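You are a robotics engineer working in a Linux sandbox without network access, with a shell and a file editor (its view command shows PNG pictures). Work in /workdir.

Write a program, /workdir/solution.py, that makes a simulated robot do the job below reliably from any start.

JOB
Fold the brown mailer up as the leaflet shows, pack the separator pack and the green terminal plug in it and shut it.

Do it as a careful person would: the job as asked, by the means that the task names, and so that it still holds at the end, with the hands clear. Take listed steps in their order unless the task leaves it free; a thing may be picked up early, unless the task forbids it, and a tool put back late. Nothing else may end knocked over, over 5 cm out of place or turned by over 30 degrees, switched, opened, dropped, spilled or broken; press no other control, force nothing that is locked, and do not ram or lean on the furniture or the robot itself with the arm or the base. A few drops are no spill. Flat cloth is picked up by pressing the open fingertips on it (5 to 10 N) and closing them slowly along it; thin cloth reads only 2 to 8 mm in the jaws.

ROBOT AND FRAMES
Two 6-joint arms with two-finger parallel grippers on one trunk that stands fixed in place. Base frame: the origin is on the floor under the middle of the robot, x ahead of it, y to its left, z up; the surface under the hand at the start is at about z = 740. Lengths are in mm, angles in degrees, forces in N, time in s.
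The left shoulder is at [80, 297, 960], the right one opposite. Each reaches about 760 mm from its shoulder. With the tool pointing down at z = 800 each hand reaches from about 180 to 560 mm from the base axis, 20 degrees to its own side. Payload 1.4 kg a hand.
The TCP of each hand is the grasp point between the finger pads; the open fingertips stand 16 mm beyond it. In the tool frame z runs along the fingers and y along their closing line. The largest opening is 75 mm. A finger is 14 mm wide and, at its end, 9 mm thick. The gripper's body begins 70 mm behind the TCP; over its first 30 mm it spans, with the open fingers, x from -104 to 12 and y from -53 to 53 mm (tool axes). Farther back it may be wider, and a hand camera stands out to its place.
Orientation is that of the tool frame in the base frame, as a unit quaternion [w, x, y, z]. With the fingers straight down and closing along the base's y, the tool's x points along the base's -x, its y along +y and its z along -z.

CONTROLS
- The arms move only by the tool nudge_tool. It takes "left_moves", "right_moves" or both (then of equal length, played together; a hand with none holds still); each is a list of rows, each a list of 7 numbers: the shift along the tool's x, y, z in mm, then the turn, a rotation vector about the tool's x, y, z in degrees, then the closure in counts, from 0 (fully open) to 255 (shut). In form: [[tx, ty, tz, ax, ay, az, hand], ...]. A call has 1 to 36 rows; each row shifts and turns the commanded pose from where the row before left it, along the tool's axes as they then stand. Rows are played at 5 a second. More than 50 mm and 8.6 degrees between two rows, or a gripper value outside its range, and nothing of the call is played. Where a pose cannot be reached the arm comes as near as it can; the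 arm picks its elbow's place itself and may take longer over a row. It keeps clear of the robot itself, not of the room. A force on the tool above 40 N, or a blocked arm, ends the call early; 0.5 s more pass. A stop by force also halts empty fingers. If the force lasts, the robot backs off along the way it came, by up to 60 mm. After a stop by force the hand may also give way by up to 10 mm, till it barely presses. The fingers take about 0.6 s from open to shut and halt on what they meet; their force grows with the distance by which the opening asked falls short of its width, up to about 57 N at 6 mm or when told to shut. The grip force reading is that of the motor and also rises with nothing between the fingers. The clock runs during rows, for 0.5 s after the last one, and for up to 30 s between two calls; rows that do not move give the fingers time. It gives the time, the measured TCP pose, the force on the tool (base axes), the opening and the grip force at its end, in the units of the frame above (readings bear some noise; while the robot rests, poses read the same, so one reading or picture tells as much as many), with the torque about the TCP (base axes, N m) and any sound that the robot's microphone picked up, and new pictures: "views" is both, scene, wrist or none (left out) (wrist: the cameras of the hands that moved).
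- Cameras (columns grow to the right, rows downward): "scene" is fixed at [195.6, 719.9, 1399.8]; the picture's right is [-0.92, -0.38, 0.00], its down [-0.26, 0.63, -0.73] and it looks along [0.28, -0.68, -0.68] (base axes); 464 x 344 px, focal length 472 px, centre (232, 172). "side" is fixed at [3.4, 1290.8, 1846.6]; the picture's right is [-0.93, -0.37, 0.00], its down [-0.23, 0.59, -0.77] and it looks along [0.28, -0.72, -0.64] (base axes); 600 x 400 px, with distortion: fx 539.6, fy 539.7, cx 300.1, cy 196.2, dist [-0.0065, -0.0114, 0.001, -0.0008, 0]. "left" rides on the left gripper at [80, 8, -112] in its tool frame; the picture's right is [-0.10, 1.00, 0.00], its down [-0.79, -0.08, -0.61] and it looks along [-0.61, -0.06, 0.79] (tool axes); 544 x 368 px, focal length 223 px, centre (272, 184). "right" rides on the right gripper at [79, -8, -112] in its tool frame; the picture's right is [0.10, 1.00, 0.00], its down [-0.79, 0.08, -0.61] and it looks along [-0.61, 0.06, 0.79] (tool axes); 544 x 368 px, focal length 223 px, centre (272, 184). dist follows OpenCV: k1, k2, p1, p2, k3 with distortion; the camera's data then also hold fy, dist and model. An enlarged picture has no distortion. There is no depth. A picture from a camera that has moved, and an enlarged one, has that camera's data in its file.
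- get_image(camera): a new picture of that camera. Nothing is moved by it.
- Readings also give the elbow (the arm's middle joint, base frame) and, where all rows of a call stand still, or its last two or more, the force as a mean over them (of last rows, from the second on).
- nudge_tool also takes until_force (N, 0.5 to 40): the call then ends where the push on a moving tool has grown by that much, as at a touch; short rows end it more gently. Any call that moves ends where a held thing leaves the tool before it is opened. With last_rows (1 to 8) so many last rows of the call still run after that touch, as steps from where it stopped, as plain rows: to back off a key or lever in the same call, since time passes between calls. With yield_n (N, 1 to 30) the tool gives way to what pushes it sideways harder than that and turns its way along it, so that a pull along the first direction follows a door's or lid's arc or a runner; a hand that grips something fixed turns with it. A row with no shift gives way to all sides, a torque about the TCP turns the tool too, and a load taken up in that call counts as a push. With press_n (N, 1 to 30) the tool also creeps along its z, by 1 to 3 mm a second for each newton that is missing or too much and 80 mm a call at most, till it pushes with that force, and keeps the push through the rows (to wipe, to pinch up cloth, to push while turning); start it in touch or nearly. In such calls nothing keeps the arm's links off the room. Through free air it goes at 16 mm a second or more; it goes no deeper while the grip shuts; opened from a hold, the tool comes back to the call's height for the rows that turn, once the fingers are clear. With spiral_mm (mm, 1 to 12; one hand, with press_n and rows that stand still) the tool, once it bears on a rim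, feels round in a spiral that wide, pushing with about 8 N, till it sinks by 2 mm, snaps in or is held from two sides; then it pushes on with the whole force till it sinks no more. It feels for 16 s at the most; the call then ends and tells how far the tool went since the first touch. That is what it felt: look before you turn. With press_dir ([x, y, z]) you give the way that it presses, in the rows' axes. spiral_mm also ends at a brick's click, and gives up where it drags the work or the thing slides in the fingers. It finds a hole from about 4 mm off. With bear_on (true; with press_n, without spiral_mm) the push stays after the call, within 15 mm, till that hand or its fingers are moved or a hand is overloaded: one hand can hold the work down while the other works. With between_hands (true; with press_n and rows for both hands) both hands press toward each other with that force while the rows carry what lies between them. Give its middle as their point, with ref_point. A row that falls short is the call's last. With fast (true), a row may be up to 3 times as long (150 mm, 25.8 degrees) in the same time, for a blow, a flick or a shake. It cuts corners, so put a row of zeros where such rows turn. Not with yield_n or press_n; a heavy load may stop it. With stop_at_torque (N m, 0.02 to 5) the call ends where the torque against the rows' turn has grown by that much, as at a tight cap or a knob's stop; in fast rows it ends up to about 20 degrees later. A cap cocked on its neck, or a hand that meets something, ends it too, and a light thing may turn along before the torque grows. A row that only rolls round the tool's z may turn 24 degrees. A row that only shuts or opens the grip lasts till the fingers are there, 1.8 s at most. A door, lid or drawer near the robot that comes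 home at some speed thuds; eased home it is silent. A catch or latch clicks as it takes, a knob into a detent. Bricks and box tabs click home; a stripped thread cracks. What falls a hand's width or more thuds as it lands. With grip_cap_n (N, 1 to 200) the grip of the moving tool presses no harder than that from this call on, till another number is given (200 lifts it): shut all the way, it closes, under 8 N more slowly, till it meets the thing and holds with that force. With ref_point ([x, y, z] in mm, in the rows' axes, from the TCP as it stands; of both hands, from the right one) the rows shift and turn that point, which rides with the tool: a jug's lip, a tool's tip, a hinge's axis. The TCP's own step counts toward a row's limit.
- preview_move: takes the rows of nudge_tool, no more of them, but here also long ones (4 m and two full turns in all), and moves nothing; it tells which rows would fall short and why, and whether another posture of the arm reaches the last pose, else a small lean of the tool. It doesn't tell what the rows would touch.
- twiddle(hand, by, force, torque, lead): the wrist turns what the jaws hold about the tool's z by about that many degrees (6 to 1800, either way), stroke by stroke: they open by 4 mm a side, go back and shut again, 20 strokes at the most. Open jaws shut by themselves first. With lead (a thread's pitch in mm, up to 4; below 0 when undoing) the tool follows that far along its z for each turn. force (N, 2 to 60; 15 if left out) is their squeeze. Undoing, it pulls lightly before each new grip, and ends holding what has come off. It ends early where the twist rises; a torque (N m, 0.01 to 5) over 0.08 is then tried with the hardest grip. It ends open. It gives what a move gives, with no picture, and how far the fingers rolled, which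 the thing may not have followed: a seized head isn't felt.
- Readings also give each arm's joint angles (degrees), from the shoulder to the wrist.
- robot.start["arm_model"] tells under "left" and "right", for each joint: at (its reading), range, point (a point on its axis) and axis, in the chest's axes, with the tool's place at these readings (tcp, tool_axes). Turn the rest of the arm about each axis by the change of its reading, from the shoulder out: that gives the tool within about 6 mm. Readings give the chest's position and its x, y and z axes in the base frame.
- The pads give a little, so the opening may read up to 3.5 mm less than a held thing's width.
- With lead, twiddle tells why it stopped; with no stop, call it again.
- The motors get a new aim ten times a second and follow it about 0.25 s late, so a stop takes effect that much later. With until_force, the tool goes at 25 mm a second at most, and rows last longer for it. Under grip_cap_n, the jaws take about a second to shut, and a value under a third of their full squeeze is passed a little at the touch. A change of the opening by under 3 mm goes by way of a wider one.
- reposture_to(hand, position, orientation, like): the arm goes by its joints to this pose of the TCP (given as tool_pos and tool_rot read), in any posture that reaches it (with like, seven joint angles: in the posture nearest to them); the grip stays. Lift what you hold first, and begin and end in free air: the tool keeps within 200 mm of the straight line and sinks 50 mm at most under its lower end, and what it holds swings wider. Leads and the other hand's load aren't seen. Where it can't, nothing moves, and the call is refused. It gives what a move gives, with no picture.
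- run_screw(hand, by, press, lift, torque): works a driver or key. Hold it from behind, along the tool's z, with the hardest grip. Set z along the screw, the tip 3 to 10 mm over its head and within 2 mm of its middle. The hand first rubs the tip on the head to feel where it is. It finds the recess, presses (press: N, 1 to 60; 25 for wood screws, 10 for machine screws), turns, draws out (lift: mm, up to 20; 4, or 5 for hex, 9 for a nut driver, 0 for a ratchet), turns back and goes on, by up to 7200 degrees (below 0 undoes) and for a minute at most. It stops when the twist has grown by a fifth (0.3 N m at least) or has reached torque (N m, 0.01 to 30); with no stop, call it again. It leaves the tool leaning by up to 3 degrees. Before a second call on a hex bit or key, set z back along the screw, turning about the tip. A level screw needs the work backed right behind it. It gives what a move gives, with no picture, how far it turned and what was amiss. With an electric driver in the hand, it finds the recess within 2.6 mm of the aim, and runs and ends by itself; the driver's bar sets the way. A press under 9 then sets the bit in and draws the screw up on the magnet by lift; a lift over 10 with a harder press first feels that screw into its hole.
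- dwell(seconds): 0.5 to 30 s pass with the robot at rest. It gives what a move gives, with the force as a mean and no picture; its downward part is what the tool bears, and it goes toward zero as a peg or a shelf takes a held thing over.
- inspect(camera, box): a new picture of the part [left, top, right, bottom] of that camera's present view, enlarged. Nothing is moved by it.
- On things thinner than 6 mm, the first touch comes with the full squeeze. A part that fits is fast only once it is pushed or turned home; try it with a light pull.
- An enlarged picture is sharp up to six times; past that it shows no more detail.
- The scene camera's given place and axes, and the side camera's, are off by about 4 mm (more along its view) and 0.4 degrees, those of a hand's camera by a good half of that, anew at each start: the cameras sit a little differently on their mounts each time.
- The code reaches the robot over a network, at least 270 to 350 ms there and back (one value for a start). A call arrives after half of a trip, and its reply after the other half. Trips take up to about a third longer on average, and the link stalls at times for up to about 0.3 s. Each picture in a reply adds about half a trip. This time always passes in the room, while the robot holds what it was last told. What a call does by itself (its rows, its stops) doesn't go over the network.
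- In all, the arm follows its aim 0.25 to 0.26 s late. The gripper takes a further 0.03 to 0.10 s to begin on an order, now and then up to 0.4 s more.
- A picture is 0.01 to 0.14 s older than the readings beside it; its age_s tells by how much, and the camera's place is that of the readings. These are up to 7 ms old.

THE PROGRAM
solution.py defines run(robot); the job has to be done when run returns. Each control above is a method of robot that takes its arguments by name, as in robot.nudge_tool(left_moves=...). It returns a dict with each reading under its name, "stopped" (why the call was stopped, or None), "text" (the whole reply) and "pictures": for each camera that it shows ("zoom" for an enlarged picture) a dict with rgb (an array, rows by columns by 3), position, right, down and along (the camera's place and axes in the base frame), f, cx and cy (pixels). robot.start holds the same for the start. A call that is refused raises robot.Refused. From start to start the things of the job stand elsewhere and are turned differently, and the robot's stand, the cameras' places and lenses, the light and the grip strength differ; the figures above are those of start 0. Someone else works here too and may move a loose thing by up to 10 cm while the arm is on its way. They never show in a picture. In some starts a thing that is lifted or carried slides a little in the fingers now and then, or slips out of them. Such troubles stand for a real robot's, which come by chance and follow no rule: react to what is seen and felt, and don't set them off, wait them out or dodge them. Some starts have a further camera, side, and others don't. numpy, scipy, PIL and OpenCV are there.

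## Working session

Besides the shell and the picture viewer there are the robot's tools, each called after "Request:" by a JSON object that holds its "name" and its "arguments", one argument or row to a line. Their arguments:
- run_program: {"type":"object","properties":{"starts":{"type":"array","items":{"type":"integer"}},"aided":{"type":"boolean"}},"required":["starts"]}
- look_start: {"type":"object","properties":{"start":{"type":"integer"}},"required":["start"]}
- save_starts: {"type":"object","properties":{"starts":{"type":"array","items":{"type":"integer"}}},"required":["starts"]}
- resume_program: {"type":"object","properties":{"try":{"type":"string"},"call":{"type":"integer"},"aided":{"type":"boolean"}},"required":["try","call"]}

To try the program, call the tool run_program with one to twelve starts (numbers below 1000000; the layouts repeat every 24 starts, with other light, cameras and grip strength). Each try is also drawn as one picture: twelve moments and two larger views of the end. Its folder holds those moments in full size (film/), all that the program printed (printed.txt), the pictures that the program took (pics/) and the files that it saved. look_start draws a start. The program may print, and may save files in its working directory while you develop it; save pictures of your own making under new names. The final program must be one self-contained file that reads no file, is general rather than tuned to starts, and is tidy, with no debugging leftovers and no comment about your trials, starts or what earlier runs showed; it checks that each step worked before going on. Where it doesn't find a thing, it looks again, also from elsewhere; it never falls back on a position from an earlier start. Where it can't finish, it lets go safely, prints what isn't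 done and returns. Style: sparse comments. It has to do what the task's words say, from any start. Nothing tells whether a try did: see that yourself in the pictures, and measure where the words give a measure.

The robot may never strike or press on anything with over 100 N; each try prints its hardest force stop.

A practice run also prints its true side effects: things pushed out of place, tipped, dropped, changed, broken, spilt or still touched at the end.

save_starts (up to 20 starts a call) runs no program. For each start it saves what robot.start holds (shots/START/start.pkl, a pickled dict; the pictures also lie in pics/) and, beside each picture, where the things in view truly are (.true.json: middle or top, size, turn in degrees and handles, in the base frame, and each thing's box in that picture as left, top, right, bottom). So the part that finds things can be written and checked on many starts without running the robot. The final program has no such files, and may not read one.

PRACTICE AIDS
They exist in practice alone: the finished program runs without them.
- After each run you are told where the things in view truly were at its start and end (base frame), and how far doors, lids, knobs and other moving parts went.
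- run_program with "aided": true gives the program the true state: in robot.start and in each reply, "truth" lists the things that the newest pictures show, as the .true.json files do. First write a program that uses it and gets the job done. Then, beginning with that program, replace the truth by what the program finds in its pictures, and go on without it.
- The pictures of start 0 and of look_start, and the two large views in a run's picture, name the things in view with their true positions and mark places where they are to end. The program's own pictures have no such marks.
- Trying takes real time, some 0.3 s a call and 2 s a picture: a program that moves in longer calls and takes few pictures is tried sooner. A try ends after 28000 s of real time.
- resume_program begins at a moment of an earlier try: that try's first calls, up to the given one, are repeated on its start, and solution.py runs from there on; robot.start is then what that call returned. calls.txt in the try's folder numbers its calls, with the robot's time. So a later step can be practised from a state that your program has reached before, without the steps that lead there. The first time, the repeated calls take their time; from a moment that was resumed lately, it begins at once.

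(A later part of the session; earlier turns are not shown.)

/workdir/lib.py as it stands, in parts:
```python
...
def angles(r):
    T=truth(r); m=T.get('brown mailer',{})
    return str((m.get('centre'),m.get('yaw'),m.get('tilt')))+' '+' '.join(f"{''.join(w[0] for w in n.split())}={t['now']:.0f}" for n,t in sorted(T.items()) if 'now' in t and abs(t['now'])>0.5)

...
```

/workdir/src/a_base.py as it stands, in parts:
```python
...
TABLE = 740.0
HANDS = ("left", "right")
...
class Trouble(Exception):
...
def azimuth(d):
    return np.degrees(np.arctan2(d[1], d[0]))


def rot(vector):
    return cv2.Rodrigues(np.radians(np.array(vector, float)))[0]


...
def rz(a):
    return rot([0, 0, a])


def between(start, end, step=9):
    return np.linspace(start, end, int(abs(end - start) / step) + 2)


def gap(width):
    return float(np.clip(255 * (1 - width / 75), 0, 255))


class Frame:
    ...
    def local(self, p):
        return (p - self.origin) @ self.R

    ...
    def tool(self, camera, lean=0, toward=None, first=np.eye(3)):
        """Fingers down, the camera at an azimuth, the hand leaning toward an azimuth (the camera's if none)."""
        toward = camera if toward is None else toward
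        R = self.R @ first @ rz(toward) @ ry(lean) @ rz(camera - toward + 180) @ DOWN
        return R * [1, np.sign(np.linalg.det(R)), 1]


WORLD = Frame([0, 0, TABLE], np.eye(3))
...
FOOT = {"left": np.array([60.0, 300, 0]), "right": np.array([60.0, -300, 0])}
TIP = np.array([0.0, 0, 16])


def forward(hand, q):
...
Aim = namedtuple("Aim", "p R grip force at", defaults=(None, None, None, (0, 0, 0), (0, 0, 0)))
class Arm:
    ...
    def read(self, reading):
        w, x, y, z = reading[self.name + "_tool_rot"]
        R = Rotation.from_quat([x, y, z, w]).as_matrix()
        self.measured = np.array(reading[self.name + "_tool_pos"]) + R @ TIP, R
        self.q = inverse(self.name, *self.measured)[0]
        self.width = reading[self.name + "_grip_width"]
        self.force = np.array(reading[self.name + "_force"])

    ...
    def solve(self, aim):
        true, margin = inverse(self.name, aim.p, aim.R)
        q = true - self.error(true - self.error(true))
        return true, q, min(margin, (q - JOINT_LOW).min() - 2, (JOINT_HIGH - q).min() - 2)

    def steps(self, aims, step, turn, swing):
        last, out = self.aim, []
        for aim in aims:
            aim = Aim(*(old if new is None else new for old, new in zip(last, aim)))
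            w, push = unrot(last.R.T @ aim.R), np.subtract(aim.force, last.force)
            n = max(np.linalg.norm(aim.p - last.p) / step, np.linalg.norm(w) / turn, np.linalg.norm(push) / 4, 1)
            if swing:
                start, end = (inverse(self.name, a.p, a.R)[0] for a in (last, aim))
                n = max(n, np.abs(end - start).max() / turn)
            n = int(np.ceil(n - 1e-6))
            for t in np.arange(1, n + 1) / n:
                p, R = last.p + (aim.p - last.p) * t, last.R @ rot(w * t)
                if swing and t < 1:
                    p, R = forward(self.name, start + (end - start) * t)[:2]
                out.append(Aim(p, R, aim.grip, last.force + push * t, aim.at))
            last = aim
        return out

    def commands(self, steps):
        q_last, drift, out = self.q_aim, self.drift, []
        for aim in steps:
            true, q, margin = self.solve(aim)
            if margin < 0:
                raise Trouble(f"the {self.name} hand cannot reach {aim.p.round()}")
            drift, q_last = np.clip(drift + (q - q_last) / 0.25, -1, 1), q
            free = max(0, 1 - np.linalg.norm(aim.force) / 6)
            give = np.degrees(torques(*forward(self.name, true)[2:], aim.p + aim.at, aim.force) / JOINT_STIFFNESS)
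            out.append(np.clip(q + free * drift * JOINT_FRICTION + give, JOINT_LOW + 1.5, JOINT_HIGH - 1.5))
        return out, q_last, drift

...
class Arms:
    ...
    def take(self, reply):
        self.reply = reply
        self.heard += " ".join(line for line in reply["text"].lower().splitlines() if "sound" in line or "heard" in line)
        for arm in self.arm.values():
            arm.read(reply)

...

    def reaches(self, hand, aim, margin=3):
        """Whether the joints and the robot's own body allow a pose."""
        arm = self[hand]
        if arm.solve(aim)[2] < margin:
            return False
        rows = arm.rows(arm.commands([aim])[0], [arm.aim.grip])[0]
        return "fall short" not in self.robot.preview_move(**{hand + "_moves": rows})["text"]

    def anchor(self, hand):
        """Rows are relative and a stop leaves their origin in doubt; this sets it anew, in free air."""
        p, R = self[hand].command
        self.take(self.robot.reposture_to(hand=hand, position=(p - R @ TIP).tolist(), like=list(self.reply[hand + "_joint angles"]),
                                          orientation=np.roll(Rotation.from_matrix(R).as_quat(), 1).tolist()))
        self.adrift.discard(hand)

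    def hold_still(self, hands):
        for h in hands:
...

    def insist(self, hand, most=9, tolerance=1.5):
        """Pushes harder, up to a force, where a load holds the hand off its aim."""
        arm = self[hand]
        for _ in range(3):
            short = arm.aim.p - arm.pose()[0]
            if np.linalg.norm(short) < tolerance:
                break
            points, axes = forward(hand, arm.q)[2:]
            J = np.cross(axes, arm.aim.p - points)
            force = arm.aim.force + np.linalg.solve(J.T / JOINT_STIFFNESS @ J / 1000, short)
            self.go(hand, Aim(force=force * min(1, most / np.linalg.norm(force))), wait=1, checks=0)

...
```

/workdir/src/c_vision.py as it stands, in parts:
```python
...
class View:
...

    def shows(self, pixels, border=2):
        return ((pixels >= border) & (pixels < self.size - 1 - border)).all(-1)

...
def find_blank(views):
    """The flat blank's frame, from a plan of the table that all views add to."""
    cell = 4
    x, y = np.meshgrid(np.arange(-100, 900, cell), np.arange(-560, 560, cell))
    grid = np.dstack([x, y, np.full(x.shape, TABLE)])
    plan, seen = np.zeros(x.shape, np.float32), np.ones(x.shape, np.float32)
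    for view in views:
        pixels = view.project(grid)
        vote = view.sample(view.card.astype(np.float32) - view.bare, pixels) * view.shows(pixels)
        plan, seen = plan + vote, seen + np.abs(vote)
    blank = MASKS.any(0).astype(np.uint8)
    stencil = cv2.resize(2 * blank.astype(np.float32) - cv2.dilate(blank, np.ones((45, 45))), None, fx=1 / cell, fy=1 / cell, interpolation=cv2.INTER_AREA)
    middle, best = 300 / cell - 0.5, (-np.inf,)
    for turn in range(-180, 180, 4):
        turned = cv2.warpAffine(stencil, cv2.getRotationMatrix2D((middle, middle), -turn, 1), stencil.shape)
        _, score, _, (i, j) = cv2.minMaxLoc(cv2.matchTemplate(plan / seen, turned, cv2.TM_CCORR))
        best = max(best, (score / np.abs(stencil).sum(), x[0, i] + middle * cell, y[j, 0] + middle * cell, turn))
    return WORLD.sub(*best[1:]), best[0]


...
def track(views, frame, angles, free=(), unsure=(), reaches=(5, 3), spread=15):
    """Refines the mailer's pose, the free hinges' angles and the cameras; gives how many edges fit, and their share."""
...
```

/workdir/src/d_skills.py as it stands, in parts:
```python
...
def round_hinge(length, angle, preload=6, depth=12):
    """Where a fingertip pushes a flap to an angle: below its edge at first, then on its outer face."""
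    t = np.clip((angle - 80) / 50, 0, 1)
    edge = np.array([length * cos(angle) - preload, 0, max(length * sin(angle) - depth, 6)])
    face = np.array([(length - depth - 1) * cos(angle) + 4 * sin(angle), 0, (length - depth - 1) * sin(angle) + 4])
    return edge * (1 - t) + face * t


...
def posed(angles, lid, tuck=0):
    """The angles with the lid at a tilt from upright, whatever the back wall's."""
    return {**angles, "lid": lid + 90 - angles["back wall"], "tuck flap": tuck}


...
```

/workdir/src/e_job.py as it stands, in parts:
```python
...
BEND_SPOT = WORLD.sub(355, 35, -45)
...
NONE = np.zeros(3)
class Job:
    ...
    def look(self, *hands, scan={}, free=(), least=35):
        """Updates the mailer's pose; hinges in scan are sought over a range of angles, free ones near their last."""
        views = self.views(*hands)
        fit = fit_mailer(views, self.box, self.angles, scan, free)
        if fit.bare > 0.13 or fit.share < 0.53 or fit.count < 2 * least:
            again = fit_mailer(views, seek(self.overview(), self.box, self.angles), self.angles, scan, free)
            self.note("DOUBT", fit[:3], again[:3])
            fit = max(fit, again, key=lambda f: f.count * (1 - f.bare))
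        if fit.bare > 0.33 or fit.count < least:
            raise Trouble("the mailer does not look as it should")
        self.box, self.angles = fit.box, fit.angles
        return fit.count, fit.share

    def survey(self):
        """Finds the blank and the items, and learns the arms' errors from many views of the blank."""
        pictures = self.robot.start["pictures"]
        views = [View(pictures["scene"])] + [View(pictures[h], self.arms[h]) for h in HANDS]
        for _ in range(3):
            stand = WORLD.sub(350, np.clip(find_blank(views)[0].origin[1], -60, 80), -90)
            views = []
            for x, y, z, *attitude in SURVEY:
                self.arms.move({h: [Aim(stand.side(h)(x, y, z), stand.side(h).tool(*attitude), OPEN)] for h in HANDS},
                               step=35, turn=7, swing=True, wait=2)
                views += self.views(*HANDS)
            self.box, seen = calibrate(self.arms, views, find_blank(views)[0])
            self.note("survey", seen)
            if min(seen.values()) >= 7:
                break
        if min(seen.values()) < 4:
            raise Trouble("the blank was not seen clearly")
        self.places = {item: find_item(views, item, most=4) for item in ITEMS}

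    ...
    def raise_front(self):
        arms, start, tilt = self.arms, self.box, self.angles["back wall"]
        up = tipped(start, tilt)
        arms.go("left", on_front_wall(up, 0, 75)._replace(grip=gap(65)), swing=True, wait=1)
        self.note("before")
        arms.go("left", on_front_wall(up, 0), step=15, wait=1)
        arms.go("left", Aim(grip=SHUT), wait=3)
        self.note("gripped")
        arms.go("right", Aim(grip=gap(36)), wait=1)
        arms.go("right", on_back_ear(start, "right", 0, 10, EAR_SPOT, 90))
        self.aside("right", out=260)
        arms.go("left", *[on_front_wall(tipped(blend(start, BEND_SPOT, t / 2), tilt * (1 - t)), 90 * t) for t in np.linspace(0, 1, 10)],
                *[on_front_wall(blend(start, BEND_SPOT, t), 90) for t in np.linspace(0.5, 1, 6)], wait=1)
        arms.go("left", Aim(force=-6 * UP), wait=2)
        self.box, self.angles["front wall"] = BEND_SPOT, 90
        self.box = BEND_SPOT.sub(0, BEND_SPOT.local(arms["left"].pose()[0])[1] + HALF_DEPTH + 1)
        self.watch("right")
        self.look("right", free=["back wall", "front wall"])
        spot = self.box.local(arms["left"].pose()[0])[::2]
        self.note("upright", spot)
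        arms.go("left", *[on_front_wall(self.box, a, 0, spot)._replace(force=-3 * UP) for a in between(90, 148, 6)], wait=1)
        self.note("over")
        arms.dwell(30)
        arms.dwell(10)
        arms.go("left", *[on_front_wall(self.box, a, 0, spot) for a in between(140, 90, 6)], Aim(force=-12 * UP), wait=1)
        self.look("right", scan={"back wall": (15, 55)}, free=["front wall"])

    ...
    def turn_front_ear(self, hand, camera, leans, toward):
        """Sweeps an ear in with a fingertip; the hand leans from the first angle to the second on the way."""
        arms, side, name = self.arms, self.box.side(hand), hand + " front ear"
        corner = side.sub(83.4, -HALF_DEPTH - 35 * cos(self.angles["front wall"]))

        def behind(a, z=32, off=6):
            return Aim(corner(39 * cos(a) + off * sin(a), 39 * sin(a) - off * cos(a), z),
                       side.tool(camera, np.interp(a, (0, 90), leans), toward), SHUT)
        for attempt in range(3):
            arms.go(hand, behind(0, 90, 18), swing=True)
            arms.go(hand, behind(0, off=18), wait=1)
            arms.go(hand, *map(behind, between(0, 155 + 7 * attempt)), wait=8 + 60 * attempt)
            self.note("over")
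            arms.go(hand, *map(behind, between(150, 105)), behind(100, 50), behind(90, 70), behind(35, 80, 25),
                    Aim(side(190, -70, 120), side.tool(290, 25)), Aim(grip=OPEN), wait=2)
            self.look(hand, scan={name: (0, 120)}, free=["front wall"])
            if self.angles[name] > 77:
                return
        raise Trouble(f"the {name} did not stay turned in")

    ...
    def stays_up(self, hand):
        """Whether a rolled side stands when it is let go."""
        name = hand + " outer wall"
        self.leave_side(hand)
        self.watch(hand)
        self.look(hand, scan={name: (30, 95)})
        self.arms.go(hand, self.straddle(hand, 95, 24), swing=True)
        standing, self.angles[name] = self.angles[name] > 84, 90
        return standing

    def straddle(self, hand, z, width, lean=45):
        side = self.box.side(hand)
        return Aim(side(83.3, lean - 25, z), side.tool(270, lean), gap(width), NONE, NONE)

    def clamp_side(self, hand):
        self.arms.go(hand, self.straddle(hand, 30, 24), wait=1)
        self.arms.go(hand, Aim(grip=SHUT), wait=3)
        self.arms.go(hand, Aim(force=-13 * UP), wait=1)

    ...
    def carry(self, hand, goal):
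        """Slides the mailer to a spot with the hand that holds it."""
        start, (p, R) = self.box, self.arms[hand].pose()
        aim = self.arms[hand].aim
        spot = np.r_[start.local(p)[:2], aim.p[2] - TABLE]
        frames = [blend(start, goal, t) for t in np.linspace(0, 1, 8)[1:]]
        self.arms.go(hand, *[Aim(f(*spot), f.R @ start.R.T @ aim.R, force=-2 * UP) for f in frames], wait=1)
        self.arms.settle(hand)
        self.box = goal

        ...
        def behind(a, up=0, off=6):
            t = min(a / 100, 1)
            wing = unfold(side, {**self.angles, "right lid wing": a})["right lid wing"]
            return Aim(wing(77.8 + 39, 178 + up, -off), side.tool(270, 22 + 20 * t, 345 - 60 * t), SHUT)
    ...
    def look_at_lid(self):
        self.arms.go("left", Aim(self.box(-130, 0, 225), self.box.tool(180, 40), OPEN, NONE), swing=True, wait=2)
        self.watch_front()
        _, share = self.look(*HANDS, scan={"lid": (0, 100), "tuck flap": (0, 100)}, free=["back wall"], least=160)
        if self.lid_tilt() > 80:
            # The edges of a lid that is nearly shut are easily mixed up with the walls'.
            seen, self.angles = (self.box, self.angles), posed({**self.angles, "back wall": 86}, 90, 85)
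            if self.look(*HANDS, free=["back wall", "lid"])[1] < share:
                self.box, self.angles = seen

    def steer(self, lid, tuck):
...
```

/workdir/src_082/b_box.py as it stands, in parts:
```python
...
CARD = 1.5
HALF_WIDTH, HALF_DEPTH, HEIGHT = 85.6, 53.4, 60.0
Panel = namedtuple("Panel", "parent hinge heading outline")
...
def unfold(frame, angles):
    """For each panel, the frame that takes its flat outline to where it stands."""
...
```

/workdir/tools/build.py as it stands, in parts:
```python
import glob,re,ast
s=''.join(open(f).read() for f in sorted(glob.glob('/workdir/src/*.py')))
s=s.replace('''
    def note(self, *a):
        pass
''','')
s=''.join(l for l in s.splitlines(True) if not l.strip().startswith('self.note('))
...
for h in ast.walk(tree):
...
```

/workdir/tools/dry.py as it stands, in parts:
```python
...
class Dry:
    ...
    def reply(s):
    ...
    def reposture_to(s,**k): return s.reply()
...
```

```bash
cd /workdir; cat src/c_wpush.py src/c_xitems.py src/d_skills.py; sed -n 283,295p src/e_job.py; cat drv.py; cat dev.py | head -60
```

```text
# ---------------------------------------------------------------- sliding the flat blank

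FRICTION_CENTRE, FRICTION_RADIUS = 70j, 140.0
BLANK_HULL = np.array([complex(x, y) for x, y in both_halves([(45, -113), (133, -113), (211, -50), (211, 50), (170, 122), (130, 195), (65, 272)])])
Shove = namedtuple("Shove", "place out shifts turns")


def make_shoves():
    """Strokes of a fingertip in a corner of the blank, and how the blank follows; points are complex numbers."""
    shoves = []
    for s in (1, -1):
        for x, y, out, cone in ((138.5, -60, -45, 56), (138.5, 60, 45, 56), (79.5, 220, 50, 50), (215, 0, 0, 24),
                                (50, -119, -90, 24), (190, -56, -90, 24), (190, 56, 90, 24), (135.5, 177, 0, 20)):
            place, away = complex(s * x, y), complex(s * cos(out), sin(out))
            for off in np.linspace(-cone, cone, 1 + 2 * round(cone / 14)):
                push, arm = -away * np.exp(1j * np.radians(off)), place - FRICTION_CENTRE
                spin = (arm.conjugate() * push).imag / FRICTION_RADIUS ** 2 + 1e-9
                pole = FRICTION_CENTRE + 1j * push / spin
                for length in (8, 15, 25, 40, 60, 85, 120, 170):
                    turns = np.exp(1j * np.linspace(0, 1, 7) * np.sign(spin) * length / abs(place - pole))
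                    if length < 100 or cone > 40:
                        shoves.append(Shove(place, away, pole * (1 - turns), turns))
    return shoves


SHOVES = make_shoves()


def planar(frame):
    return complex(*frame.origin[:2]), complex(*frame.R[:2, 0])


def reach_cost(hand, points):
    """Far strokes cost more, most of all outward ones, in which the fingertip digs into the table."""
    r = np.abs(points - complex(*FOOT[hand][:2]))
    cost = np.maximum(r - 400, 0) / 15 + np.maximum(280 - points.real, 0) / 4
    outward = np.maximum(r[..., -1] - r.min(-1), 0) * np.clip((r[..., -1] - 380) / 60, 0.1, 1) / 2
    return np.where((points.real > 240) & (r > 220) & (r < 570), cost, np.inf).max(-1) + outward


def plan_shove(box, goal, keep_off, failed, beam=40):
    """The first of a few strokes that bring the blank nearest to the goal, and the hand for it."""
    places, shifts, turns = (np.array([getattr(s, k) for s in SHOVES]) for k in ("place", "shifts", "turns"))
    shifts, turns = shifts[:, ::3], turns[:, ::3]
    effort = 14 + np.abs(shifts[:, -1] + (turns[:, -1] - 1) * places) / 25
    (at, heading), (goal_at, goal_heading) = planar(box), planar(goal)
    far_goal = goal_at.real + 280
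    far = max((at + heading * BLANK_HULL).real.max(), far_goal) + 3
    at, heading, spent, first, best = np.array([at]), np.array([heading]), np.zeros(1), None, (np.inf, None, None)
    for _ in range(5):
        ats, headings = at[:, None, None] + heading[:, None, None] * shifts, heading[:, None, None] * turns
        reach = np.array([reach_cost(h, ats + headings * places[:, None]) for h in HANDS])
        hull = ats[..., 1:, None] + headings[..., 1:, None] * BLANK_HULL
        centre = ats[..., -1] + headings[..., -1] * FRICTION_CENTRE
        cost = spent[:, None] + effort + reach.min(0) + 3 * np.maximum(hull.real.max((-1, -2)) - far, 0) + np.maximum(340 - centre.real, 0)
        cost += np.maximum(hull[..., -1, :].real.max(-1) - far_goal, 0) / 8
        for thing in keep_off:
            cost += np.maximum(90 - np.abs(hull - thing).min((-1, -2)), 0)
        if first is None:
            cost += 1000 * np.isin(places, failed)
        miss = np.hypot(np.abs(centre - goal_at - goal_heading * FRICTION_CENTRE), 170 * np.angle(headings[..., -1] / goal_heading))
        i, j = np.unravel_index(np.argsort((cost + 1.5 * miss).ravel())[:beam], cost.shape)
        first = [(SHOVES[b], HANDS[reach[:, a, b].argmin()]) if first is None else first[a] for a, b in zip(i, j)]
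        at, heading, spent = ats[i, j, -1], headings[i, j, -1], cost[i, j]
        score = spent + 4 * miss[i, j]
        if score.min() < best[0]:
            best = score.min(), *first[score.argmin()]
    return best[1:]


def reaching(hand, p, least=0):
    """Fingers down at a point, the camera outward, the hand leaning toward its shoulder as far as it must."""
    side = WORLD.sub(0, 0, -90).side(hand)
    way = (FOOT[hand] - p) @ side.R
    return side.tool(0, np.clip((np.hypot(*way[:2]) - 450) / 3.2, least, 50), azimuth(way))

# ---------------------------------------------------------------- the things to pack

# An item is known by the colour of its mark: the plug's whole body, the pack's label.
Item = namedtuple("Item", "name length width mark warmth spot")
ITEM_HEIGHT, GRASP_HEIGHT, PACKING_LEAN = 18, 7, 32
ITEMS = (Item("separator pack", 72, 44, (57, 30, 0), (0.8, 9), -21),
         Item("green terminal plug", 61, 24, (61, 24, 18), (-2, 0.25), 29))
ROUND = np.array([(cos(a), sin(a)) for a in range(0, 360, 10)]).T
HAND_CORNERS = np.array([(x, y, -z) for x, w, z in ((90, 15, 140), (95, 15, 120), (12, 53, 86), (-104, 53, 86), (10, 55, 45), (-45, 50, 55))
                         for y in (-w, w)])


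def corners(length, width, height=0):
    return np.array([(x * length / 2, y * width / 2, ITEM_HEIGHT - z) for x in (-1, 1) for y in (-1, 1) for z in (0, height)])


def fit_item(view, pixels, item, floor):
    """The item's frame whose mark best fills the outline of these pixels, and the misfit in mm."""
    ray = view.rays(pixels.mean(0)[None])[0]
    depth = (TABLE + floor + ITEM_HEIGHT - view.camera.origin[2]) / min(ray[2], -1e-3)
    x, y, _ = view.camera.origin + depth * ray
    if not (140 < x < 780 and abs(y) < 620):
        return None, np.inf
    extent, mark, best = (pixels @ ROUND).max(0), corners(*item.mark), (None, np.inf)
    for turn in (0, 60, 120):
        def place(e):
            return WORLD.sub(x + 40 * e[0], y + 40 * e[1], turn + 60 * e[2], floor)

        def residuals(e):
            outline = view.project(place(e).origin + mark @ place(e).R.T) @ ROUND
            return (outline.max(0) + e[3] / 5 - extent) * depth / view.f
        e = refine(residuals, np.zeros(4), 5, 5)[0]
        best = min(best, (place(e), residuals(e).std() + abs(e[3]) / 5 * depth / view.f / 2 + depth / 1000), key=lambda fit: fit[1])
    return best


def find_item(views, item, floor=0, most=3):
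    best = None, most
    for view in views:
        mask = (view.green > 0.3) & (view.warm > item.warmth[0]) & (view.warm < item.warmth[1])
        mask = cv2.morphologyEx(mask.astype(np.uint8), cv2.MORPH_CLOSE, np.ones((3, 3)))
        for contour in cv2.findContours(mask, cv2.RETR_EXTERNAL, cv2.CHAIN_APPROX_NONE)[0]:
            if len(contour) > 16:
                best = min(best, fit_item(view, contour[:, 0].astype(float), item, floor), key=lambda fit: fit[1])
    return best[0]


def plan_grasp(arm, item, place):
    """The hand's axes for an item, and whether they suit packing; far or near items are gripped askew or lengthwise."""
    options = []
    for end, skew, lean in product((0, 180, 90, 270), (0, 10, -10, 20, -20, 30, -30, 37, -37), (PACKING_LEAN, 20, 40, 47, 54, 5, -10)):
        R, lengthwise = place.tool(end + skew, lean), end % 180 > 0
        hand = place(0, 0, GRASP_HEIGHT) + HAND_CORNERS @ R.T
        if lengthwise and (item.length > 65 or abs(skew) > 10) or ((hand[:, 0] < 190) & (hand[:, 2] < 875)).any():
            continue
        margin = min(arm.solve(Aim(place(0, 0, z), R))[2] for z in (GRASP_HEIGHT, 100))
        if margin > 5:
            options.append((2 * abs(skew) + abs(lean - PACKING_LEAN) / 10 + 15 * lengthwise + 0.5 / margin, R))
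    if not options:
        raise Trouble(f"the {item.name} is out of reach")
    cost, R = min(options, key=lambda option: option[0])
    return R, cost < 0.2

# ---------------------------------------------------------------- folding moves

def hinge_of(box, hand, name, along=0):
    """A frame on a flat flap's hinge, its x toward the free edge, and the flap's length."""
    panel = PANELS[name]
    x, y = np.abs(panel.hinge[0]), panel.hinge[1]
    frame = box.side(hand).sub(x, along) if x else box.side(hand).sub(along, y, panel.heading)
    return frame, np.abs(np.subtract(panel.outline, panel.hinge) @ [cos(panel.heading), sin(panel.heading)]).max()


def astride(hinge, length, camera, lean, width=75, rocked=-1.5, z=1, grip=OPEN, press=0, share=0.1):
    """An open hand over a flat flap: the far finger pins the card behind the hinge, the near one is at the edge."""
    tilt = ry(-rocked)
    p = hinge(length + 2.5 - 75, 0, z) + hinge.R @ tilt @ [width / 2, 0, 5.5 * sin(lean)]
    return Aim(p, hinge.tool(camera, lean, first=tilt), grip, -press * UP, (share - 0.5) * width * hinge.R @ tilt[:, 0])


def round_hinge(length, angle, preload=6, depth=12):
    """Where a fingertip pushes a flap to an angle: below its edge at first, then on its outer face."""
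    t = np.clip((angle - 80) / 50, 0, 1)
    edge = np.array([length * cos(angle) - preload, 0, max(length * sin(angle) - depth, 6)])
    face = np.array([(length - depth - 1) * cos(angle) + 4 * sin(angle), 0, (length - depth - 1) * sin(angle) + 4])
    return edge * (1 - t) + face * t


def sweep(hinge, length, start, end, preload=6, width=0):
    return [Aim(hinge(*round_hinge(length, a, preload) - [width / 2, 0, 0])) for a in between(start, end)]


def edgewise(flap, x, y, heading, camera, out=0):
    """A hand that pinches a flap, its tips at a point of the flat outline; it comes from a heading, its camera to one side."""
    along, across = (flap.R @ [cos(a), sin(a), 0] for a in (heading, heading + 90 * camera))
    return Aim(flap(x, y, 0) + out * along, np.array([across, np.cross(-along, across), -along]).T)


def on_back_ear(box, hand, wall, slant, spot, out=0, ear=90):
    """The tips lie at a spot up the wall and out from it; with no slant the hand stands square to the wall."""
    flap = unfold(box.side(hand), {"back wall": wall, "right back ear": ear})["right back ear"]
    return edgewise(flap, 83.4 + spot[1], HALF_DEPTH + spot[0], slant, -1, out)


def on_front_wall(box, wall, out=0, spot=(-51, 24)):
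    return edgewise(unfold(box, {"front wall": wall})["front wall"], spot[0], -HALF_DEPTH - spot[1], 270, -1, out)


def on_lid(box, hand, angles, out=0, panel="lid", spot=(40, 203)):
    return edgewise(unfold(box.side(hand), angles)[panel], *spot, 45, -1, out)


def posed(angles, lid, tuck=0):
    """The angles with the lid at a tilt from upright, whatever the back wall's."""
    return {**angles, "lid": lid + 90 - angles["back wall"], "tuck flap": tuck}


def on_tuck(box, angles, off=0, lean=42):
    """The shut fingers' tip on the tuck's outer face."""
    flap = unfold(box, angles)["tuck flap"]
    slant = angles["back wall"] + angles["lid"] + angles["tuck flap"] - 180 - lean
    return Aim(flap(0, 218 + 33, -off - CARD / 2 - 5.5 * abs(sin(slant))), box.tool(270, lean), SHUT)


def tipped(box, angle):
    """The mailer rocked back on its back wall's hinge."""
    pivot, Q = np.array([0, HALF_DEPTH, 0]), rx(-angle)
    return Frame(box(*(pivot - Q @ pivot)), box.R @ Q)


def blend(a, b, t):
    return a.sub(*a.local(b.origin)[:2] * t, azimuth(b.R[:, 0] @ a.R) * t)
    def rise(self, hand, height=70):
        self.arms.go(hand, Aim(self.arms[hand].aim.p + 5 * UP, force=NONE), Aim(self.arms[hand].aim.p + height * UP))

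    def crease(self, hand, name, along, angle):
        """Bends a pried side flap with one fingertip."""
        arms = self.arms
        for _ in range(3):
            hinge, length = hinge_of(self.box, hand, name, along)
            arms.go(hand, Aim(hinge(length + 14, 0, 80), hinge.tool(270, 30, 0), SHUT), *[Aim(hinge(length + 14, 0, z)) for z in (16, 5)], wait=1)
            arms.go(hand, *sweep(hinge, length, 10, 10), step=8, wait=1)
            arms.go(hand, *sweep(hinge, length, 10, angle), wait=4)
            back = sweep(hinge, length, angle - 4, 0.55 * angle, 0)
            arms.go(hand, *back, Aim(back[-1].p + 35 * hinge.R[:, 0]), Aim(hinge(length, 10, 100), hinge.tool(270, 15, 0), OPEN), wait=1)
exec(open('/workdir/dev.py').read())
def run(robot):
    J=devjob(robot); guard(J,*ALL)
import sys,pickle,glob,numpy as np
np.set_printoptions(precision=1,suppress=True,linewidth=220)
G={}
for f in sorted(glob.glob('/workdir/src/*.py')): exec(compile(open(f).read(),f,'exec'),globals())
def truth(r): return {t['name'].replace('brown mailer ',''):t for t in r.get('truth',[])}
def short(n): return ''.join(w[0] for w in n.split())
def angles(r):
    T=truth(r); m=T.get('brown mailer',{})
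    return str((m.get('centre'),m.get('yaw'),m.get('tilt'))).replace('.0','')+' '+' '.join(f"{short(n)}={t['now']:.0f}" for n,t in sorted(T.items()) if 'now' in t and abs(t['now'])>1.5 and not(n.split()[-1] in('ear','wall','top') and n!='back wall' and n!='front wall' and abs(t['now']-90)<3.5))
def tframe(r): m=truth(r)['brown mailer']; return Frame([*m['centre'][:2],740],rz(m['yaw']))
def oldcal(A):
    for h in HANDS:
        x=pickle.load(open(f'/workdir/cal22_{h}.pkl','rb')); e=np.array([x[:6],x[12:18],x[24:30]]); e[0,0]-=e[2,0]*np.radians(20); A[h].recalibrate(e,x[6:12])
def sync(A,h,up=0):
    p,R=A[h].measured; p=p+[0,0,up]; q=Rotation.from_matrix(R).as_quat()
    A.take(A.robot.reposture_to(hand=h,position=list(map(float,p-R@TIP)),orientation=list(map(float,np.roll(q,1))),like=list(A.reply[h+'_joint angles'])))
    A[h].resync(); A[h].command=(p,R)
def show(A,h,F,tag=''):
    p,R=A[h].pose(); a=A[h].aim
    print(tag,h[0],'p',F.local(p),'e',(p-a.p)@F.R,'dR',unrot(R@a.R.T)@F.R,'F',A[h].force@F.R,'w',A[h].width,angles(A.reply))
def proj(pic,P):
    d=np.asarray(P,float)-pic['position']; z=d@pic['along']
    return np.stack([d@pic['right']/z*pic['f']+pic['cx'],d@pic['down']/z*pic['f']+pic['cy']],-1)
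def zoom(A,P,r,cam='scene',tag='',start=22):
    pic=pickle.load(open(f'/workdir/shots/{start}/start.pkl','rb'))['pictures'][cam]
    c=proj(pic,P); k=r*pic['f']/((np.array(P)-pic['position'])@pic['along']); H,W=pic['rgb'].shape[:2]
    kx=k*W/H; x=np.clip(c[0],kx,W-kx); y=np.clip(c[1],k,H-k)
    r=A.robot.inspect(camera=cam,box=[int(max(0,x-kx)),int(max(0,y-k)),int(min(W,x+kx)),int(min(H,y+k))])
    print('  Z',tag,angles(r)); return r
class Counting:
    def __init__(s,r): s._r=r; s.n=0; s.t=0; s.last={}; s.seen={}; s.start=r.start; s.Refused=r.Refused
    def __getattr__(s,k):
        f=getattr(s._r,k)
        def g(**a): s.n+=1; return f(**a)
        return g
def heights(r): return ' '.join(f"{short(n)}:{t['handles'][0][2]-741:.0f}" for n,t in sorted(truth(r).items()) if 'handles' in t)
def begin(robot,ups=(0,0)):
    robot=Counting(robot); A=Arms(robot); oldcal(A)
    for h,u in zip(HANDS,ups): sync(A,h,u)
    return robot,A
def see(A,cam='scene'):
    r=A.robot.get_image(camera=cam); return r
class Map:
    def __init__(s,B,r): s.T=tframe(r); s.B=B
    def __call__(s,r):
        F=tframe(r); return Frame(s.B(*s.T.local(F.origin)),s.B.R@s.T.R.T@F.R)
import os,time
class Logging(Counting):
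    def __getattr__(s,k):
        f=getattr(s._r,k)
        def g(**a):
            s.n+=1; r=f(**a)
            if 'truth' in r:
                s.last=r
                for t in r['truth']:
                    if 'centre' in t and t['name'] in ('brown mailer','separator pack','green terminal plug'):
                        c=np.array([*t['centre'],t['yaw']]); o=s.seen.get(t['name'])
                        if t['name']!='brown mailer' and (o is None or np.abs(c-o).max()>2): print('   ITEM',s.n,t['name'][:5],c,t.get('tilt'))
                        s.seen[t['name']]=c
            if r.get('stopped'): print('   STOP',s.n,r['stopped'][:120])
```

```bash
cd /workdir; python3 - <<'E'
p='/workdir/src/a_base.py'; s=open(p).read()
old='''            true, q, margin = self.solve(aim)
            if margin < 0:
                raise Trouble(f"the {self.name} hand cannot reach {aim.p.round()}")
            drift,'''
new='''            true, q = self.ease(aim)
            drift,'''
assert old in s; s=s.replace(old,new)
old='''    def steps(self, aims, step, turn, swing):'''
new='''    def ease(self, aim):
        """Solves for an aim, pitching the hand a little about its tips if a joint would be at its limit."""
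        axis = rz(azimuth(aim.p - FOOT[self.name]))[:, 1]
        for pitch in (0, 2, -2, 4, -4, 6, -6, 8, -8):
            true, q, margin = self.solve(aim._replace(R=rot(pitch * axis) @ aim.R))
            if margin >= 0:
                return true, q
        raise Trouble(f"the {self.name} hand cannot reach {aim.p.round()}")

    def steps(self, aims, step, turn, swing):'''
s=s.replace(old,new); open(p,'w').write(s)
p='/workdir/src/e_job.py'; s=open(p).read()
s=s.replace("behind(100, 50), behind(90, 70), behind(35, 80, 25),","behind(100, 50), behind(80, 68), behind(30, 80, 25),")
open(p,'w').write(s)
E
python3 /tmp/e1.py 2>&1 | tail -2; python3 tools/quick.py 2>&1 | tail -8; sed -n 60,140p dev.py
```

```text
1:16/18 body-f1+ m31 | 2:21/24 body-f1+ m30 | 3:26/29 body-f1+ m28 | 4:31/34 body-f1+ m26 | 5:35/39 body-f1+ m24 | 6:40/44 body-f1+ m23 | 7:45/49 j5-body m21 | 8:30/42 body-f0+ m18 | 9:35/41 body-f0+ m13 | 10:47/50 body-f0+ m15 | 11:58/59 body-f0+ m16 | 12:67/67 l4-body m16 | 13:63/63 l4-body m19 | 14:62/61 l4-body m22 | 15:61/60 l4-body m26 | 16:59/59 l4-body m29 | 17:57/57 l4-body m33 | 18:54/54 l4-body m36 | 19:50/50 l4-body m40 | 20:44/44 l4-body m44 | 21:37/38 l4-body m49 | 22:29/29 l4-body m53 | 23:29/29 l4-body m53 | 24:29/29 l4-body m53 | 25:29/29 l4-body m53
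[ 21.7  20.  103.8  35.   74.8 -39.3]
l (80+220j) (-88+217j) -22
l (-215+0j) (-130-0j) 2
7 2.473618507385254
r (138+60j) (99-103j) -171
r (138-60j) (54-67j) 18
r (215+0j) (206-12j) -7
16 1.299088954925537
ok
            if r.get('stopped'): print('   STOP',s.n,r['stopped'][:120])
            if 'time_s' in r: s.t=r['time_s']
            for l in r.get('text','').splitlines():
                if any(w in l.lower() for w in ('sound','heard','click','thud')): print('   SOUND',s.n,l[:100])
            return r
        return g
def est(J): return ' '.join(f"{short(n)}={a:.0f}" for n,a in sorted(J.angles.items()) if abs(a)>1.5)
class Dev(Job):
    M=None; saved=0
    def views(s,*hands):
        V=[]; s.raw=[]; s.T={}
        for h in hands:
            r=s.robot.get_image(camera=h); V.append(View(r['pictures'][h],s.arms[h])); s.T.update(truth(r))
            s.raw.append((r['pictures'][h],V[-1].camera.origin,V[-1].camera.R))
        return V
    def look(s,*hands,**k):
        before=(s.box.origin,s.box.R,dict(s.angles)); out=Job.look(s,*hands,**k); r={'truth':list(s.T.values())}; e=''
        if s.M and 'brown mailer' in s.T: F=s.M(r); e=f"err{F.local(s.box.origin)[:2]} {wrap(azimuth(s.box.R[:,0])-azimuth(F.R[:,0])):.1f}"
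        s.saved+=1; pickle.dump((s.raw,before,k,(s.box.origin,s.box.R,dict(s.angles)),s.T),open(f'look{s.saved:03d}.pkl','wb'))
        print(f'L{s.saved}',''.join(h[0] for h in hands),out and f'{out[0]} {out[1]:.2f}',e,'|',' '.join(f"{short(n)}={s.angles.get(n,0):.0f}" for n in [*k.get('scan',()),*k.get('free',())]),'|',angles(r)); return out
    def find_flat(s,*hands):
        b=s.box; out=Job.find_flat(s,*hands); r={'truth':list(s.T.values())}; e=''
        if s.M and 'brown mailer' in s.T: F=s.M(r); e=f"err{F.local(s.box.origin)[:2]} {wrap(azimuth(s.box.R[:,0])-azimuth(F.R[:,0])):.1f}"
        print('F',out[0],f'{out[1]:.2f}',e,'pred',s.box.local(b.origin)[:2],f'{azimuth(b.R[:,0]@s.box.R):.0f}','at',s.box.origin[:2],f'{azimuth(s.box.R[:,0]):.0f}'); return out
    cam=None
    def note(s,*a):
        if s.cam: s.robot.get_image(camera=s.cam)
        print('  ',*a,angles(s.robot.last),'w',*[round(s.arms[h].width,1) for h in HANDS],*([f"e{h[0]}{(s.arms[h].pose()[0]-s.arms[h].aim.p)@s.box.R} F{s.arms[h].force@s.box.R}" for h in HANDS if s.arms[h].aim.p[2]<TABLE+100 or s.arms[h].aim.grip>100] if s.cam else []))
    def mark(s,name):
        st={k:v for k,v in s.__dict__.items() if k not in('robot','arms','raw','T') and (not callable(v) or isinstance(v,(Frame,Map)))}
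        pickle.dump((plain(st),plain({h:s.arms[h].__dict__ for h in HANDS}),s.robot.n),open(f'mark_{name}.pkl','wb')); print('MARK',name,'call',s.robot.n,'t',getattr(s.robot,'t',0))
    def restore(s,run,name):
        st,arms,n=pickle.load(open(f'/workdir/runs/{run}/mark_{name}.pkl','rb')); s.__dict__.update(unplain(st)); s.robot.n=n
        for h in HANDS:
            s.arms[h].__dict__.update(unplain(arms[h]))
            if h+'_tool_pos' in s.robot.start: s.arms[h].read(s.robot.start)
def plain(x):
    if isinstance(x,Frame): return ('F!',x.origin,x.R)
    if isinstance(x,Aim): return ('A!',tuple(x))
    if isinstance(x,Map): return ('M!',plain(x.T),plain(x.B))
    if isinstance(x,dict): return {('I!',k.name) if isinstance(k,Item) else k:plain(v) for k,v in x.items()}
    return x
def unplain(x):
    if isinstance(x,dict): return {next(i for i in ITEMS if i.name==k[1]) if isinstance(k,tuple) else k:unplain(v) for k,v in x.items()}
    if isinstance(x,tuple) and len(x) and isinstance(x[0],str):
        if x[0]=='F!': return Frame(*x[1:])
        if x[0]=='A!': return Aim(*x[1])
        if x[0]=='M!': m=Map.__new__(Map); m.T,m.B=unplain(x[1]),unplain(x[2]); return m
    return x
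def devjob(robot):
    J=Dev(Logging(robot)); J.robot.last=robot.start; return J

def guard(J,*stages):
    import traceback,contextlib
    end='END'
    with open('log.txt','w',buffering=1) as fh, contextlib.redirect_stdout(fh):
        try:
            for f in stages: f(J)
        except (Trouble,J.robot.Refused) as e:
            end=f"TROUBLE {str(e)[:200]} {[f'{f.name}:{f.lineno}' for f in traceback.extract_tb(e.__traceback__)[1:] if f.name not in('play','move','go','g')]}"
        except Exception as e:
            end=f"BUG {repr(e)[:300]} {[f'{f.name}:{f.lineno}' for f in traceback.extract_tb(e.__traceback__)[1:]]}"
        print(end,'call',J.robot.n,'t',J.robot.t,angles(J.robot.last))
    print(end[:60])
exec(open('/workdir/steps.py').read())
def retruth(J):
    "after a resume: take the state from the truth"
    r=J.robot.get_image(camera='scene'); T=truth(r)
    for h in HANDS: T.update(truth(J.robot.get_image(camera=h)))
    r={'truth':list(T.values())}; J.box=J.M(r); J.angles.update({n:t['now'] for n,t in T.items() if 'now' in t}); print('START',angles(r))
```

```bash
cd /workdir; python3 - <<'E'
p='/workdir/src/a_base.py'; s=open(p).read()
old='''        p, R = self[hand].command
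        self.take(self.robot.reposture_to(hand=hand, position=(p - R @ TIP).tolist(), like=list(self.reply[hand + "_joint angles"]),
                                          orientation=np.roll(Rotation.from_matrix(R).as_quat(), 1).tolist()))
        self.adrift.discard(hand)
'''
new='''        p, R = self[hand].command
        pose = {"position": (p - R @ TIP).tolist(), "orientation": np.roll(Rotation.from_matrix(R).as_quat(), 1).tolist()}
        with suppress(self.robot.Refused):
            self.take(self.robot.reposture_to(hand=hand, like=list(self.reply[hand + "_joint angles"]), **pose))
            self.adrift.discard(hand)
'''
assert old in s; open(p,'w').write(s.replace(old,new))
E
python3 tools/build.py; python3 -m pyflakes final.py 2>&1 | head; cat > tools/unused.py <<'E'
import ast,collections
s=open('/workdir/final.py').read(); t=ast.parse(s)
names=collections.Counter(n.id for n in ast.walk(t) if isinstance(n,ast.Name) and isinstance(n.ctx,ast.Load))
attrs=collections.Counter(n.attr for n in ast.walk(t) if isinstance(n,ast.Attribute) and isinstance(n.ctx,ast.Load))
for n in ast.walk(t):
    if isinstance(n,(ast.FunctionDef,ast.ClassDef)) and not names[n.name]+attrs[n.name] and not n.name.startswith('__'): print('unused def',n.name)
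    if isinstance(n,ast.Attribute) and isinstance(n.ctx,ast.Store) and not attrs[n.attr]: print('unused attr',n.attr)
    if isinstance(n,ast.FunctionDef):
        ld={m.id for m in ast.walk(n) if isinstance(m,ast.Name) and isinstance(m.ctx,ast.Load)}
        st={m.id for m in ast.walk(n) if isinstance(m,ast.Name) and isinstance(m.ctx,ast.Store)}|{a.arg for a in n.args.args}
        if st-ld-{'_','self'}: print('unused local',n.name,st-ld-{'_','self'})
for n in t.body:
    if isinstance(n,ast.Assign):
        for m in ast.walk(n):
            if isinstance(m,ast.Name) and isinstance(m.ctx,ast.Store) and not names[m.id]: print('unused global',m.id)
# default params never overridden
calls=collections.defaultdict(list)
for n in ast.walk(t):
    if isinstance(n,ast.Call): calls[getattr(n.func,'id',None) or getattr(n.func,'attr',None)].append(n)
for n in ast.walk(t):
    if isinstance(n,ast.FunctionDef):
        args=[a.arg for a in n.args.args if a.arg!='self']; k=len(n.args.defaults)
        for i,a in enumerate(args):
            if i>=len(args)-k and not any(len(c.args)>i or any(isinstance(x,ast.Starred) for x in c.args) or any(w.arg in(a,None) for w in c.keywords) for c in calls[n.name]): print('default never overridden',n.name,a)
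print(max(map(len,s.splitlines())), sum(len(l)>140 for l in s.splitlines()))
E
python3 tools/unused.py
```

```text
1665 lines
python3.13: No module named pyflakes
unused def run
unused local carry {'R'}
unused global HEIGHT
default never overridden plan_shove beam
default never overridden sweep width
default never overridden on_tuck lean
default never overridden reaches margin
default never overridden insist tolerance
default never overridden __init__ arm
default never overridden shows border
default never overridden straddle lean
168 14
```

```bash
cd /workdir; cp -r src src_085; python3 - <<'E'
def sub(p,*pairs):
    p='/workdir/'+p; s=open(p).read()
    for a,b in pairs:
        assert a in s,(p,a); s=s.replace(a,b)
    open(p,'w').write(s)
sub('src/b_box.py',("HALF_WIDTH, HALF_DEPTH, HEIGHT = 85.6, 53.4, 60.0","HALF_WIDTH, HALF_DEPTH = 85.6, 53.4"))
sub('src/a_base.py',("def reaches(self, hand, aim, margin=3):","def reaches(self, hand, aim):"),("if arm.solve(aim)[2] < margin:","if arm.solve(aim)[2] < 3:"),
 ("def insist(self, hand, most=9, tolerance=1.5):","def insist(self, hand, most=9):"),("if np.linalg.norm(short) < tolerance:","if np.linalg.norm(short) < NEAR_ENOUGH:"),
 ("TIP = np.array([0.0, 0, 16])\n","TIP = np.array([0.0, 0, 16])\nNEAR_ENOUGH = 1.5\n"))
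sub('src/c_vision.py',("def shows(self, pixels, border=2):\n        return ((pixels >= border) & (pixels < self.size - 1 - border)).all(-1)","def shows(self, pixels):\n        return ((pixels >= 2) & (pixels < self.size - 3)).all(-1)"),
 ("    return WORLD.sub(*best[1:]), best[0]","    return WORLD.sub(*best[1:])"),
 ("best = max(best, (score / np.abs(stencil).sum(), x[0, i]","best = max(best, (score, x[0, i]"))
sub('src/d_skills.py',("def sweep(hinge, length, start, end, preload=6, width=0):\n    return [Aim(hinge(*round_hinge(length, a, preload) - [width / 2, 0, 0])) for a in between(start, end)]",
 "def sweep(hinge, length, start, end, preload=6):\n    return [Aim(hinge(*round_hinge(length, a, preload))) for a in between(start, end)]"),
 ("def on_tuck(box, angles, off=0, lean=42):","def on_tuck(box, angles, off=0):"),
 ('''    flap = unfold(box, angles)["tuck flap"]\n''','''    flap, lean = unfold(box, angles)["tuck flap"], 42\n'''))
sub('src/e_job.py',("find_blank(views)[0].origin","find_blank(views).origin"),("find_blank(views)[0]","find_blank(views)"),
 ("        return fit.count, fit.share\n","        return fit\n"),
 ('''            box, _, count, share = track(views, find_blank(views), self.angles, reaches=(14, 8, 5, 3))
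        self.box = box
        return count, share
''','''            box = track(views, find_blank(views), self.angles, reaches=(14, 8, 5, 3))[0]
        self.box = box
'''),
 ('''_, share = self.look(*HANDS, scan={"lid": (0, 100)''','''fit = self.look(*HANDS, scan={"lid": (0, 100)'''),
 ('''            seen, self.angles = (self.box, self.angles), posed({**self.angles, "back wall": 86}, 90, 85)
            if self.look(*HANDS, free=["back wall", "lid"])[1] < share:
                self.box, self.angles = seen
''','''            self.angles = posed({**self.angles, "back wall": 86}, 90, 85)
            if self.look(*HANDS, free=["back wall", "lid"]).share < fit.share:
                self.box, self.angles = fit.box, fit.angles
'''),
 ('''        start, (p, R) = self.box, self.arms[hand].pose()
        aim = self.arms[hand].aim
        spot = np.r_[start.local(p)[:2], aim.p[2] - TABLE]
''','''        start, aim = self.box, self.arms[hand].aim
        spot = np.r_[start.local(self.arms[hand].pose()[0])[:2], aim.p[2] - TABLE]
'''),
 ('''    def straddle(self, hand, z, width, lean=45):
        side = self.box.side(hand)
        return Aim(side(83.3, lean - 25, z), side.tool(270, lean), gap(width), NONE, NONE)
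''','''    def straddle(self, hand, z):
        side = self.box.side(hand)
        return Aim(side(83.3, 20, z), side.tool(270, 45), gap(24))
'''),("self.straddle(hand, 95, 24)","self.straddle(hand, 95)"),("self.straddle(hand, 30, 24)","self.straddle(hand, 30)"),
 ('''        self.box, self.angles["front wall"] = BEND_SPOT, 90
''','''        self.angles["front wall"] = 90
'''))
E
grep -n "tolerance" src/*.py; python3 tools/build.py; python3 tools/unused.py; awk 'length>140{print FILENAME":"FNR": "$0}' src/*.py | grep -v self.note
```

```text
src/a_base.py:369:    def settle(self, *hands, tolerance=1.5, tries=3):
src/a_base.py:374:                if np.linalg.norm(arm.pose()[0] - arm.aim.p) > tolerance:
1664 lines
unused def run
default never overridden plan_shove beam
default never overridden __init__ arm
168 14
src/b_box.py:21:         "tuck flap": Panel("lid", (0, 218), 90, both_halves([(73.5, 218), (73.5, 249), (71.5, 258.5), (66.5, 266), (59, 270.5), (51, 272)])),
src/c_vision.py:168:     stencil = cv2.resize(2 * blank.astype(np.float32) - cv2.dilate(blank, np.ones((45, 45))), None, fx=1 / cell, fy=1 / cell, interpolation=cv2.INTER_AREA)
src/c_wpush.py:5: BLANK_HULL = np.array([complex(x, y) for x, y in both_halves([(45, -113), (133, -113), (211, -50), (211, 50), (170, 122), (130, 195), (65, 272)])])
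src/e_job.py:290:             arms.go(hand, Aim(hinge(length + 14, 0, 80), hinge.tool(270, 30, 0), SHUT), *[Aim(hinge(length + 14, 0, z)) for z in (16, 5)], wait=1)
src/e_job.py:319:         arms.go("right", *[on(0, 3, blend(a, b, t)) for a, b in ((self.box, TURN_SPOT), (TURN_SPOT, PASS_SPOT)) for t in np.linspace(0, 1, 6)], wait=1)
src/e_job.py:392:         arms.go("left", *[on_back_ear(blend(start, WORK_SPOT, t), "left", wall + (86 - wall) * t, 48, spot) for t in np.linspace(0, 1, 12)], wait=1)
src/e_job.py:404:             return Aim(side(x, lean - 17 + back, z) + side.R @ ry(tilt)[:, 0] * width / 2, side.tool(270, lean, first=ry(tilt)), gap(width), NONE)
src/e_job.py:412:         arms.go(hand, *[pushing(*a) for a in ((0, 22, 0, 35, 20), (0, 40, 0, 35, 20), (10, 40, 0, 35, 20), (22, 40, 0, 35, 20), (35, 40, 0, 30, 20),
src/e_job.py:413:                                                (50, 40, 0, 25, 20), (65, 42, 10, 25, 20), (80, 45, 35, 25, 20), (90, 50, 54, 25, 18))], step=10)
src/e_job.py:419:         arms.go(hand, finger(59.5, 30, 30, 0, 57), finger(72.5, 27, 18, -3, 57), finger(80, 24, 10, -4, 57, 4), step=8, wait=3, slippery=True)
src/e_job.py:615:         arms.move({"right": [on_tuck(self.box, self.angles, 12), Aim(self.box(0, -80, 120), force=NONE)], "left": [Aim(force=NONE)]}, step=6, wait=2)
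src/e_job.py:623:         arms.go("left", Aim(self.box(0, 78, 54)), Aim(self.box(-12, 72, 125), self.box.tool(180, 42, 135)), Aim(self.box(-25, 15, 112)), wait=1)
src/e_job.py:648:         arms.move({"left": [Aim(box(4, 56, 48), force=box.R @ [0, -5, 0])], "right": [Aim(box(4, -57, 36), force=box.R @ [0, 5, 0])]}, step=3, wait=2)
src/e_job.py:651:         arms.move({"left": [Aim(box(4, 62, 48), force=NONE), Aim(box(-10, 85, 60))], "right": [Aim(box(4, -62, 36), force=NONE), Aim(box(4, -85, 48))]}, step=6, wait=1)
```

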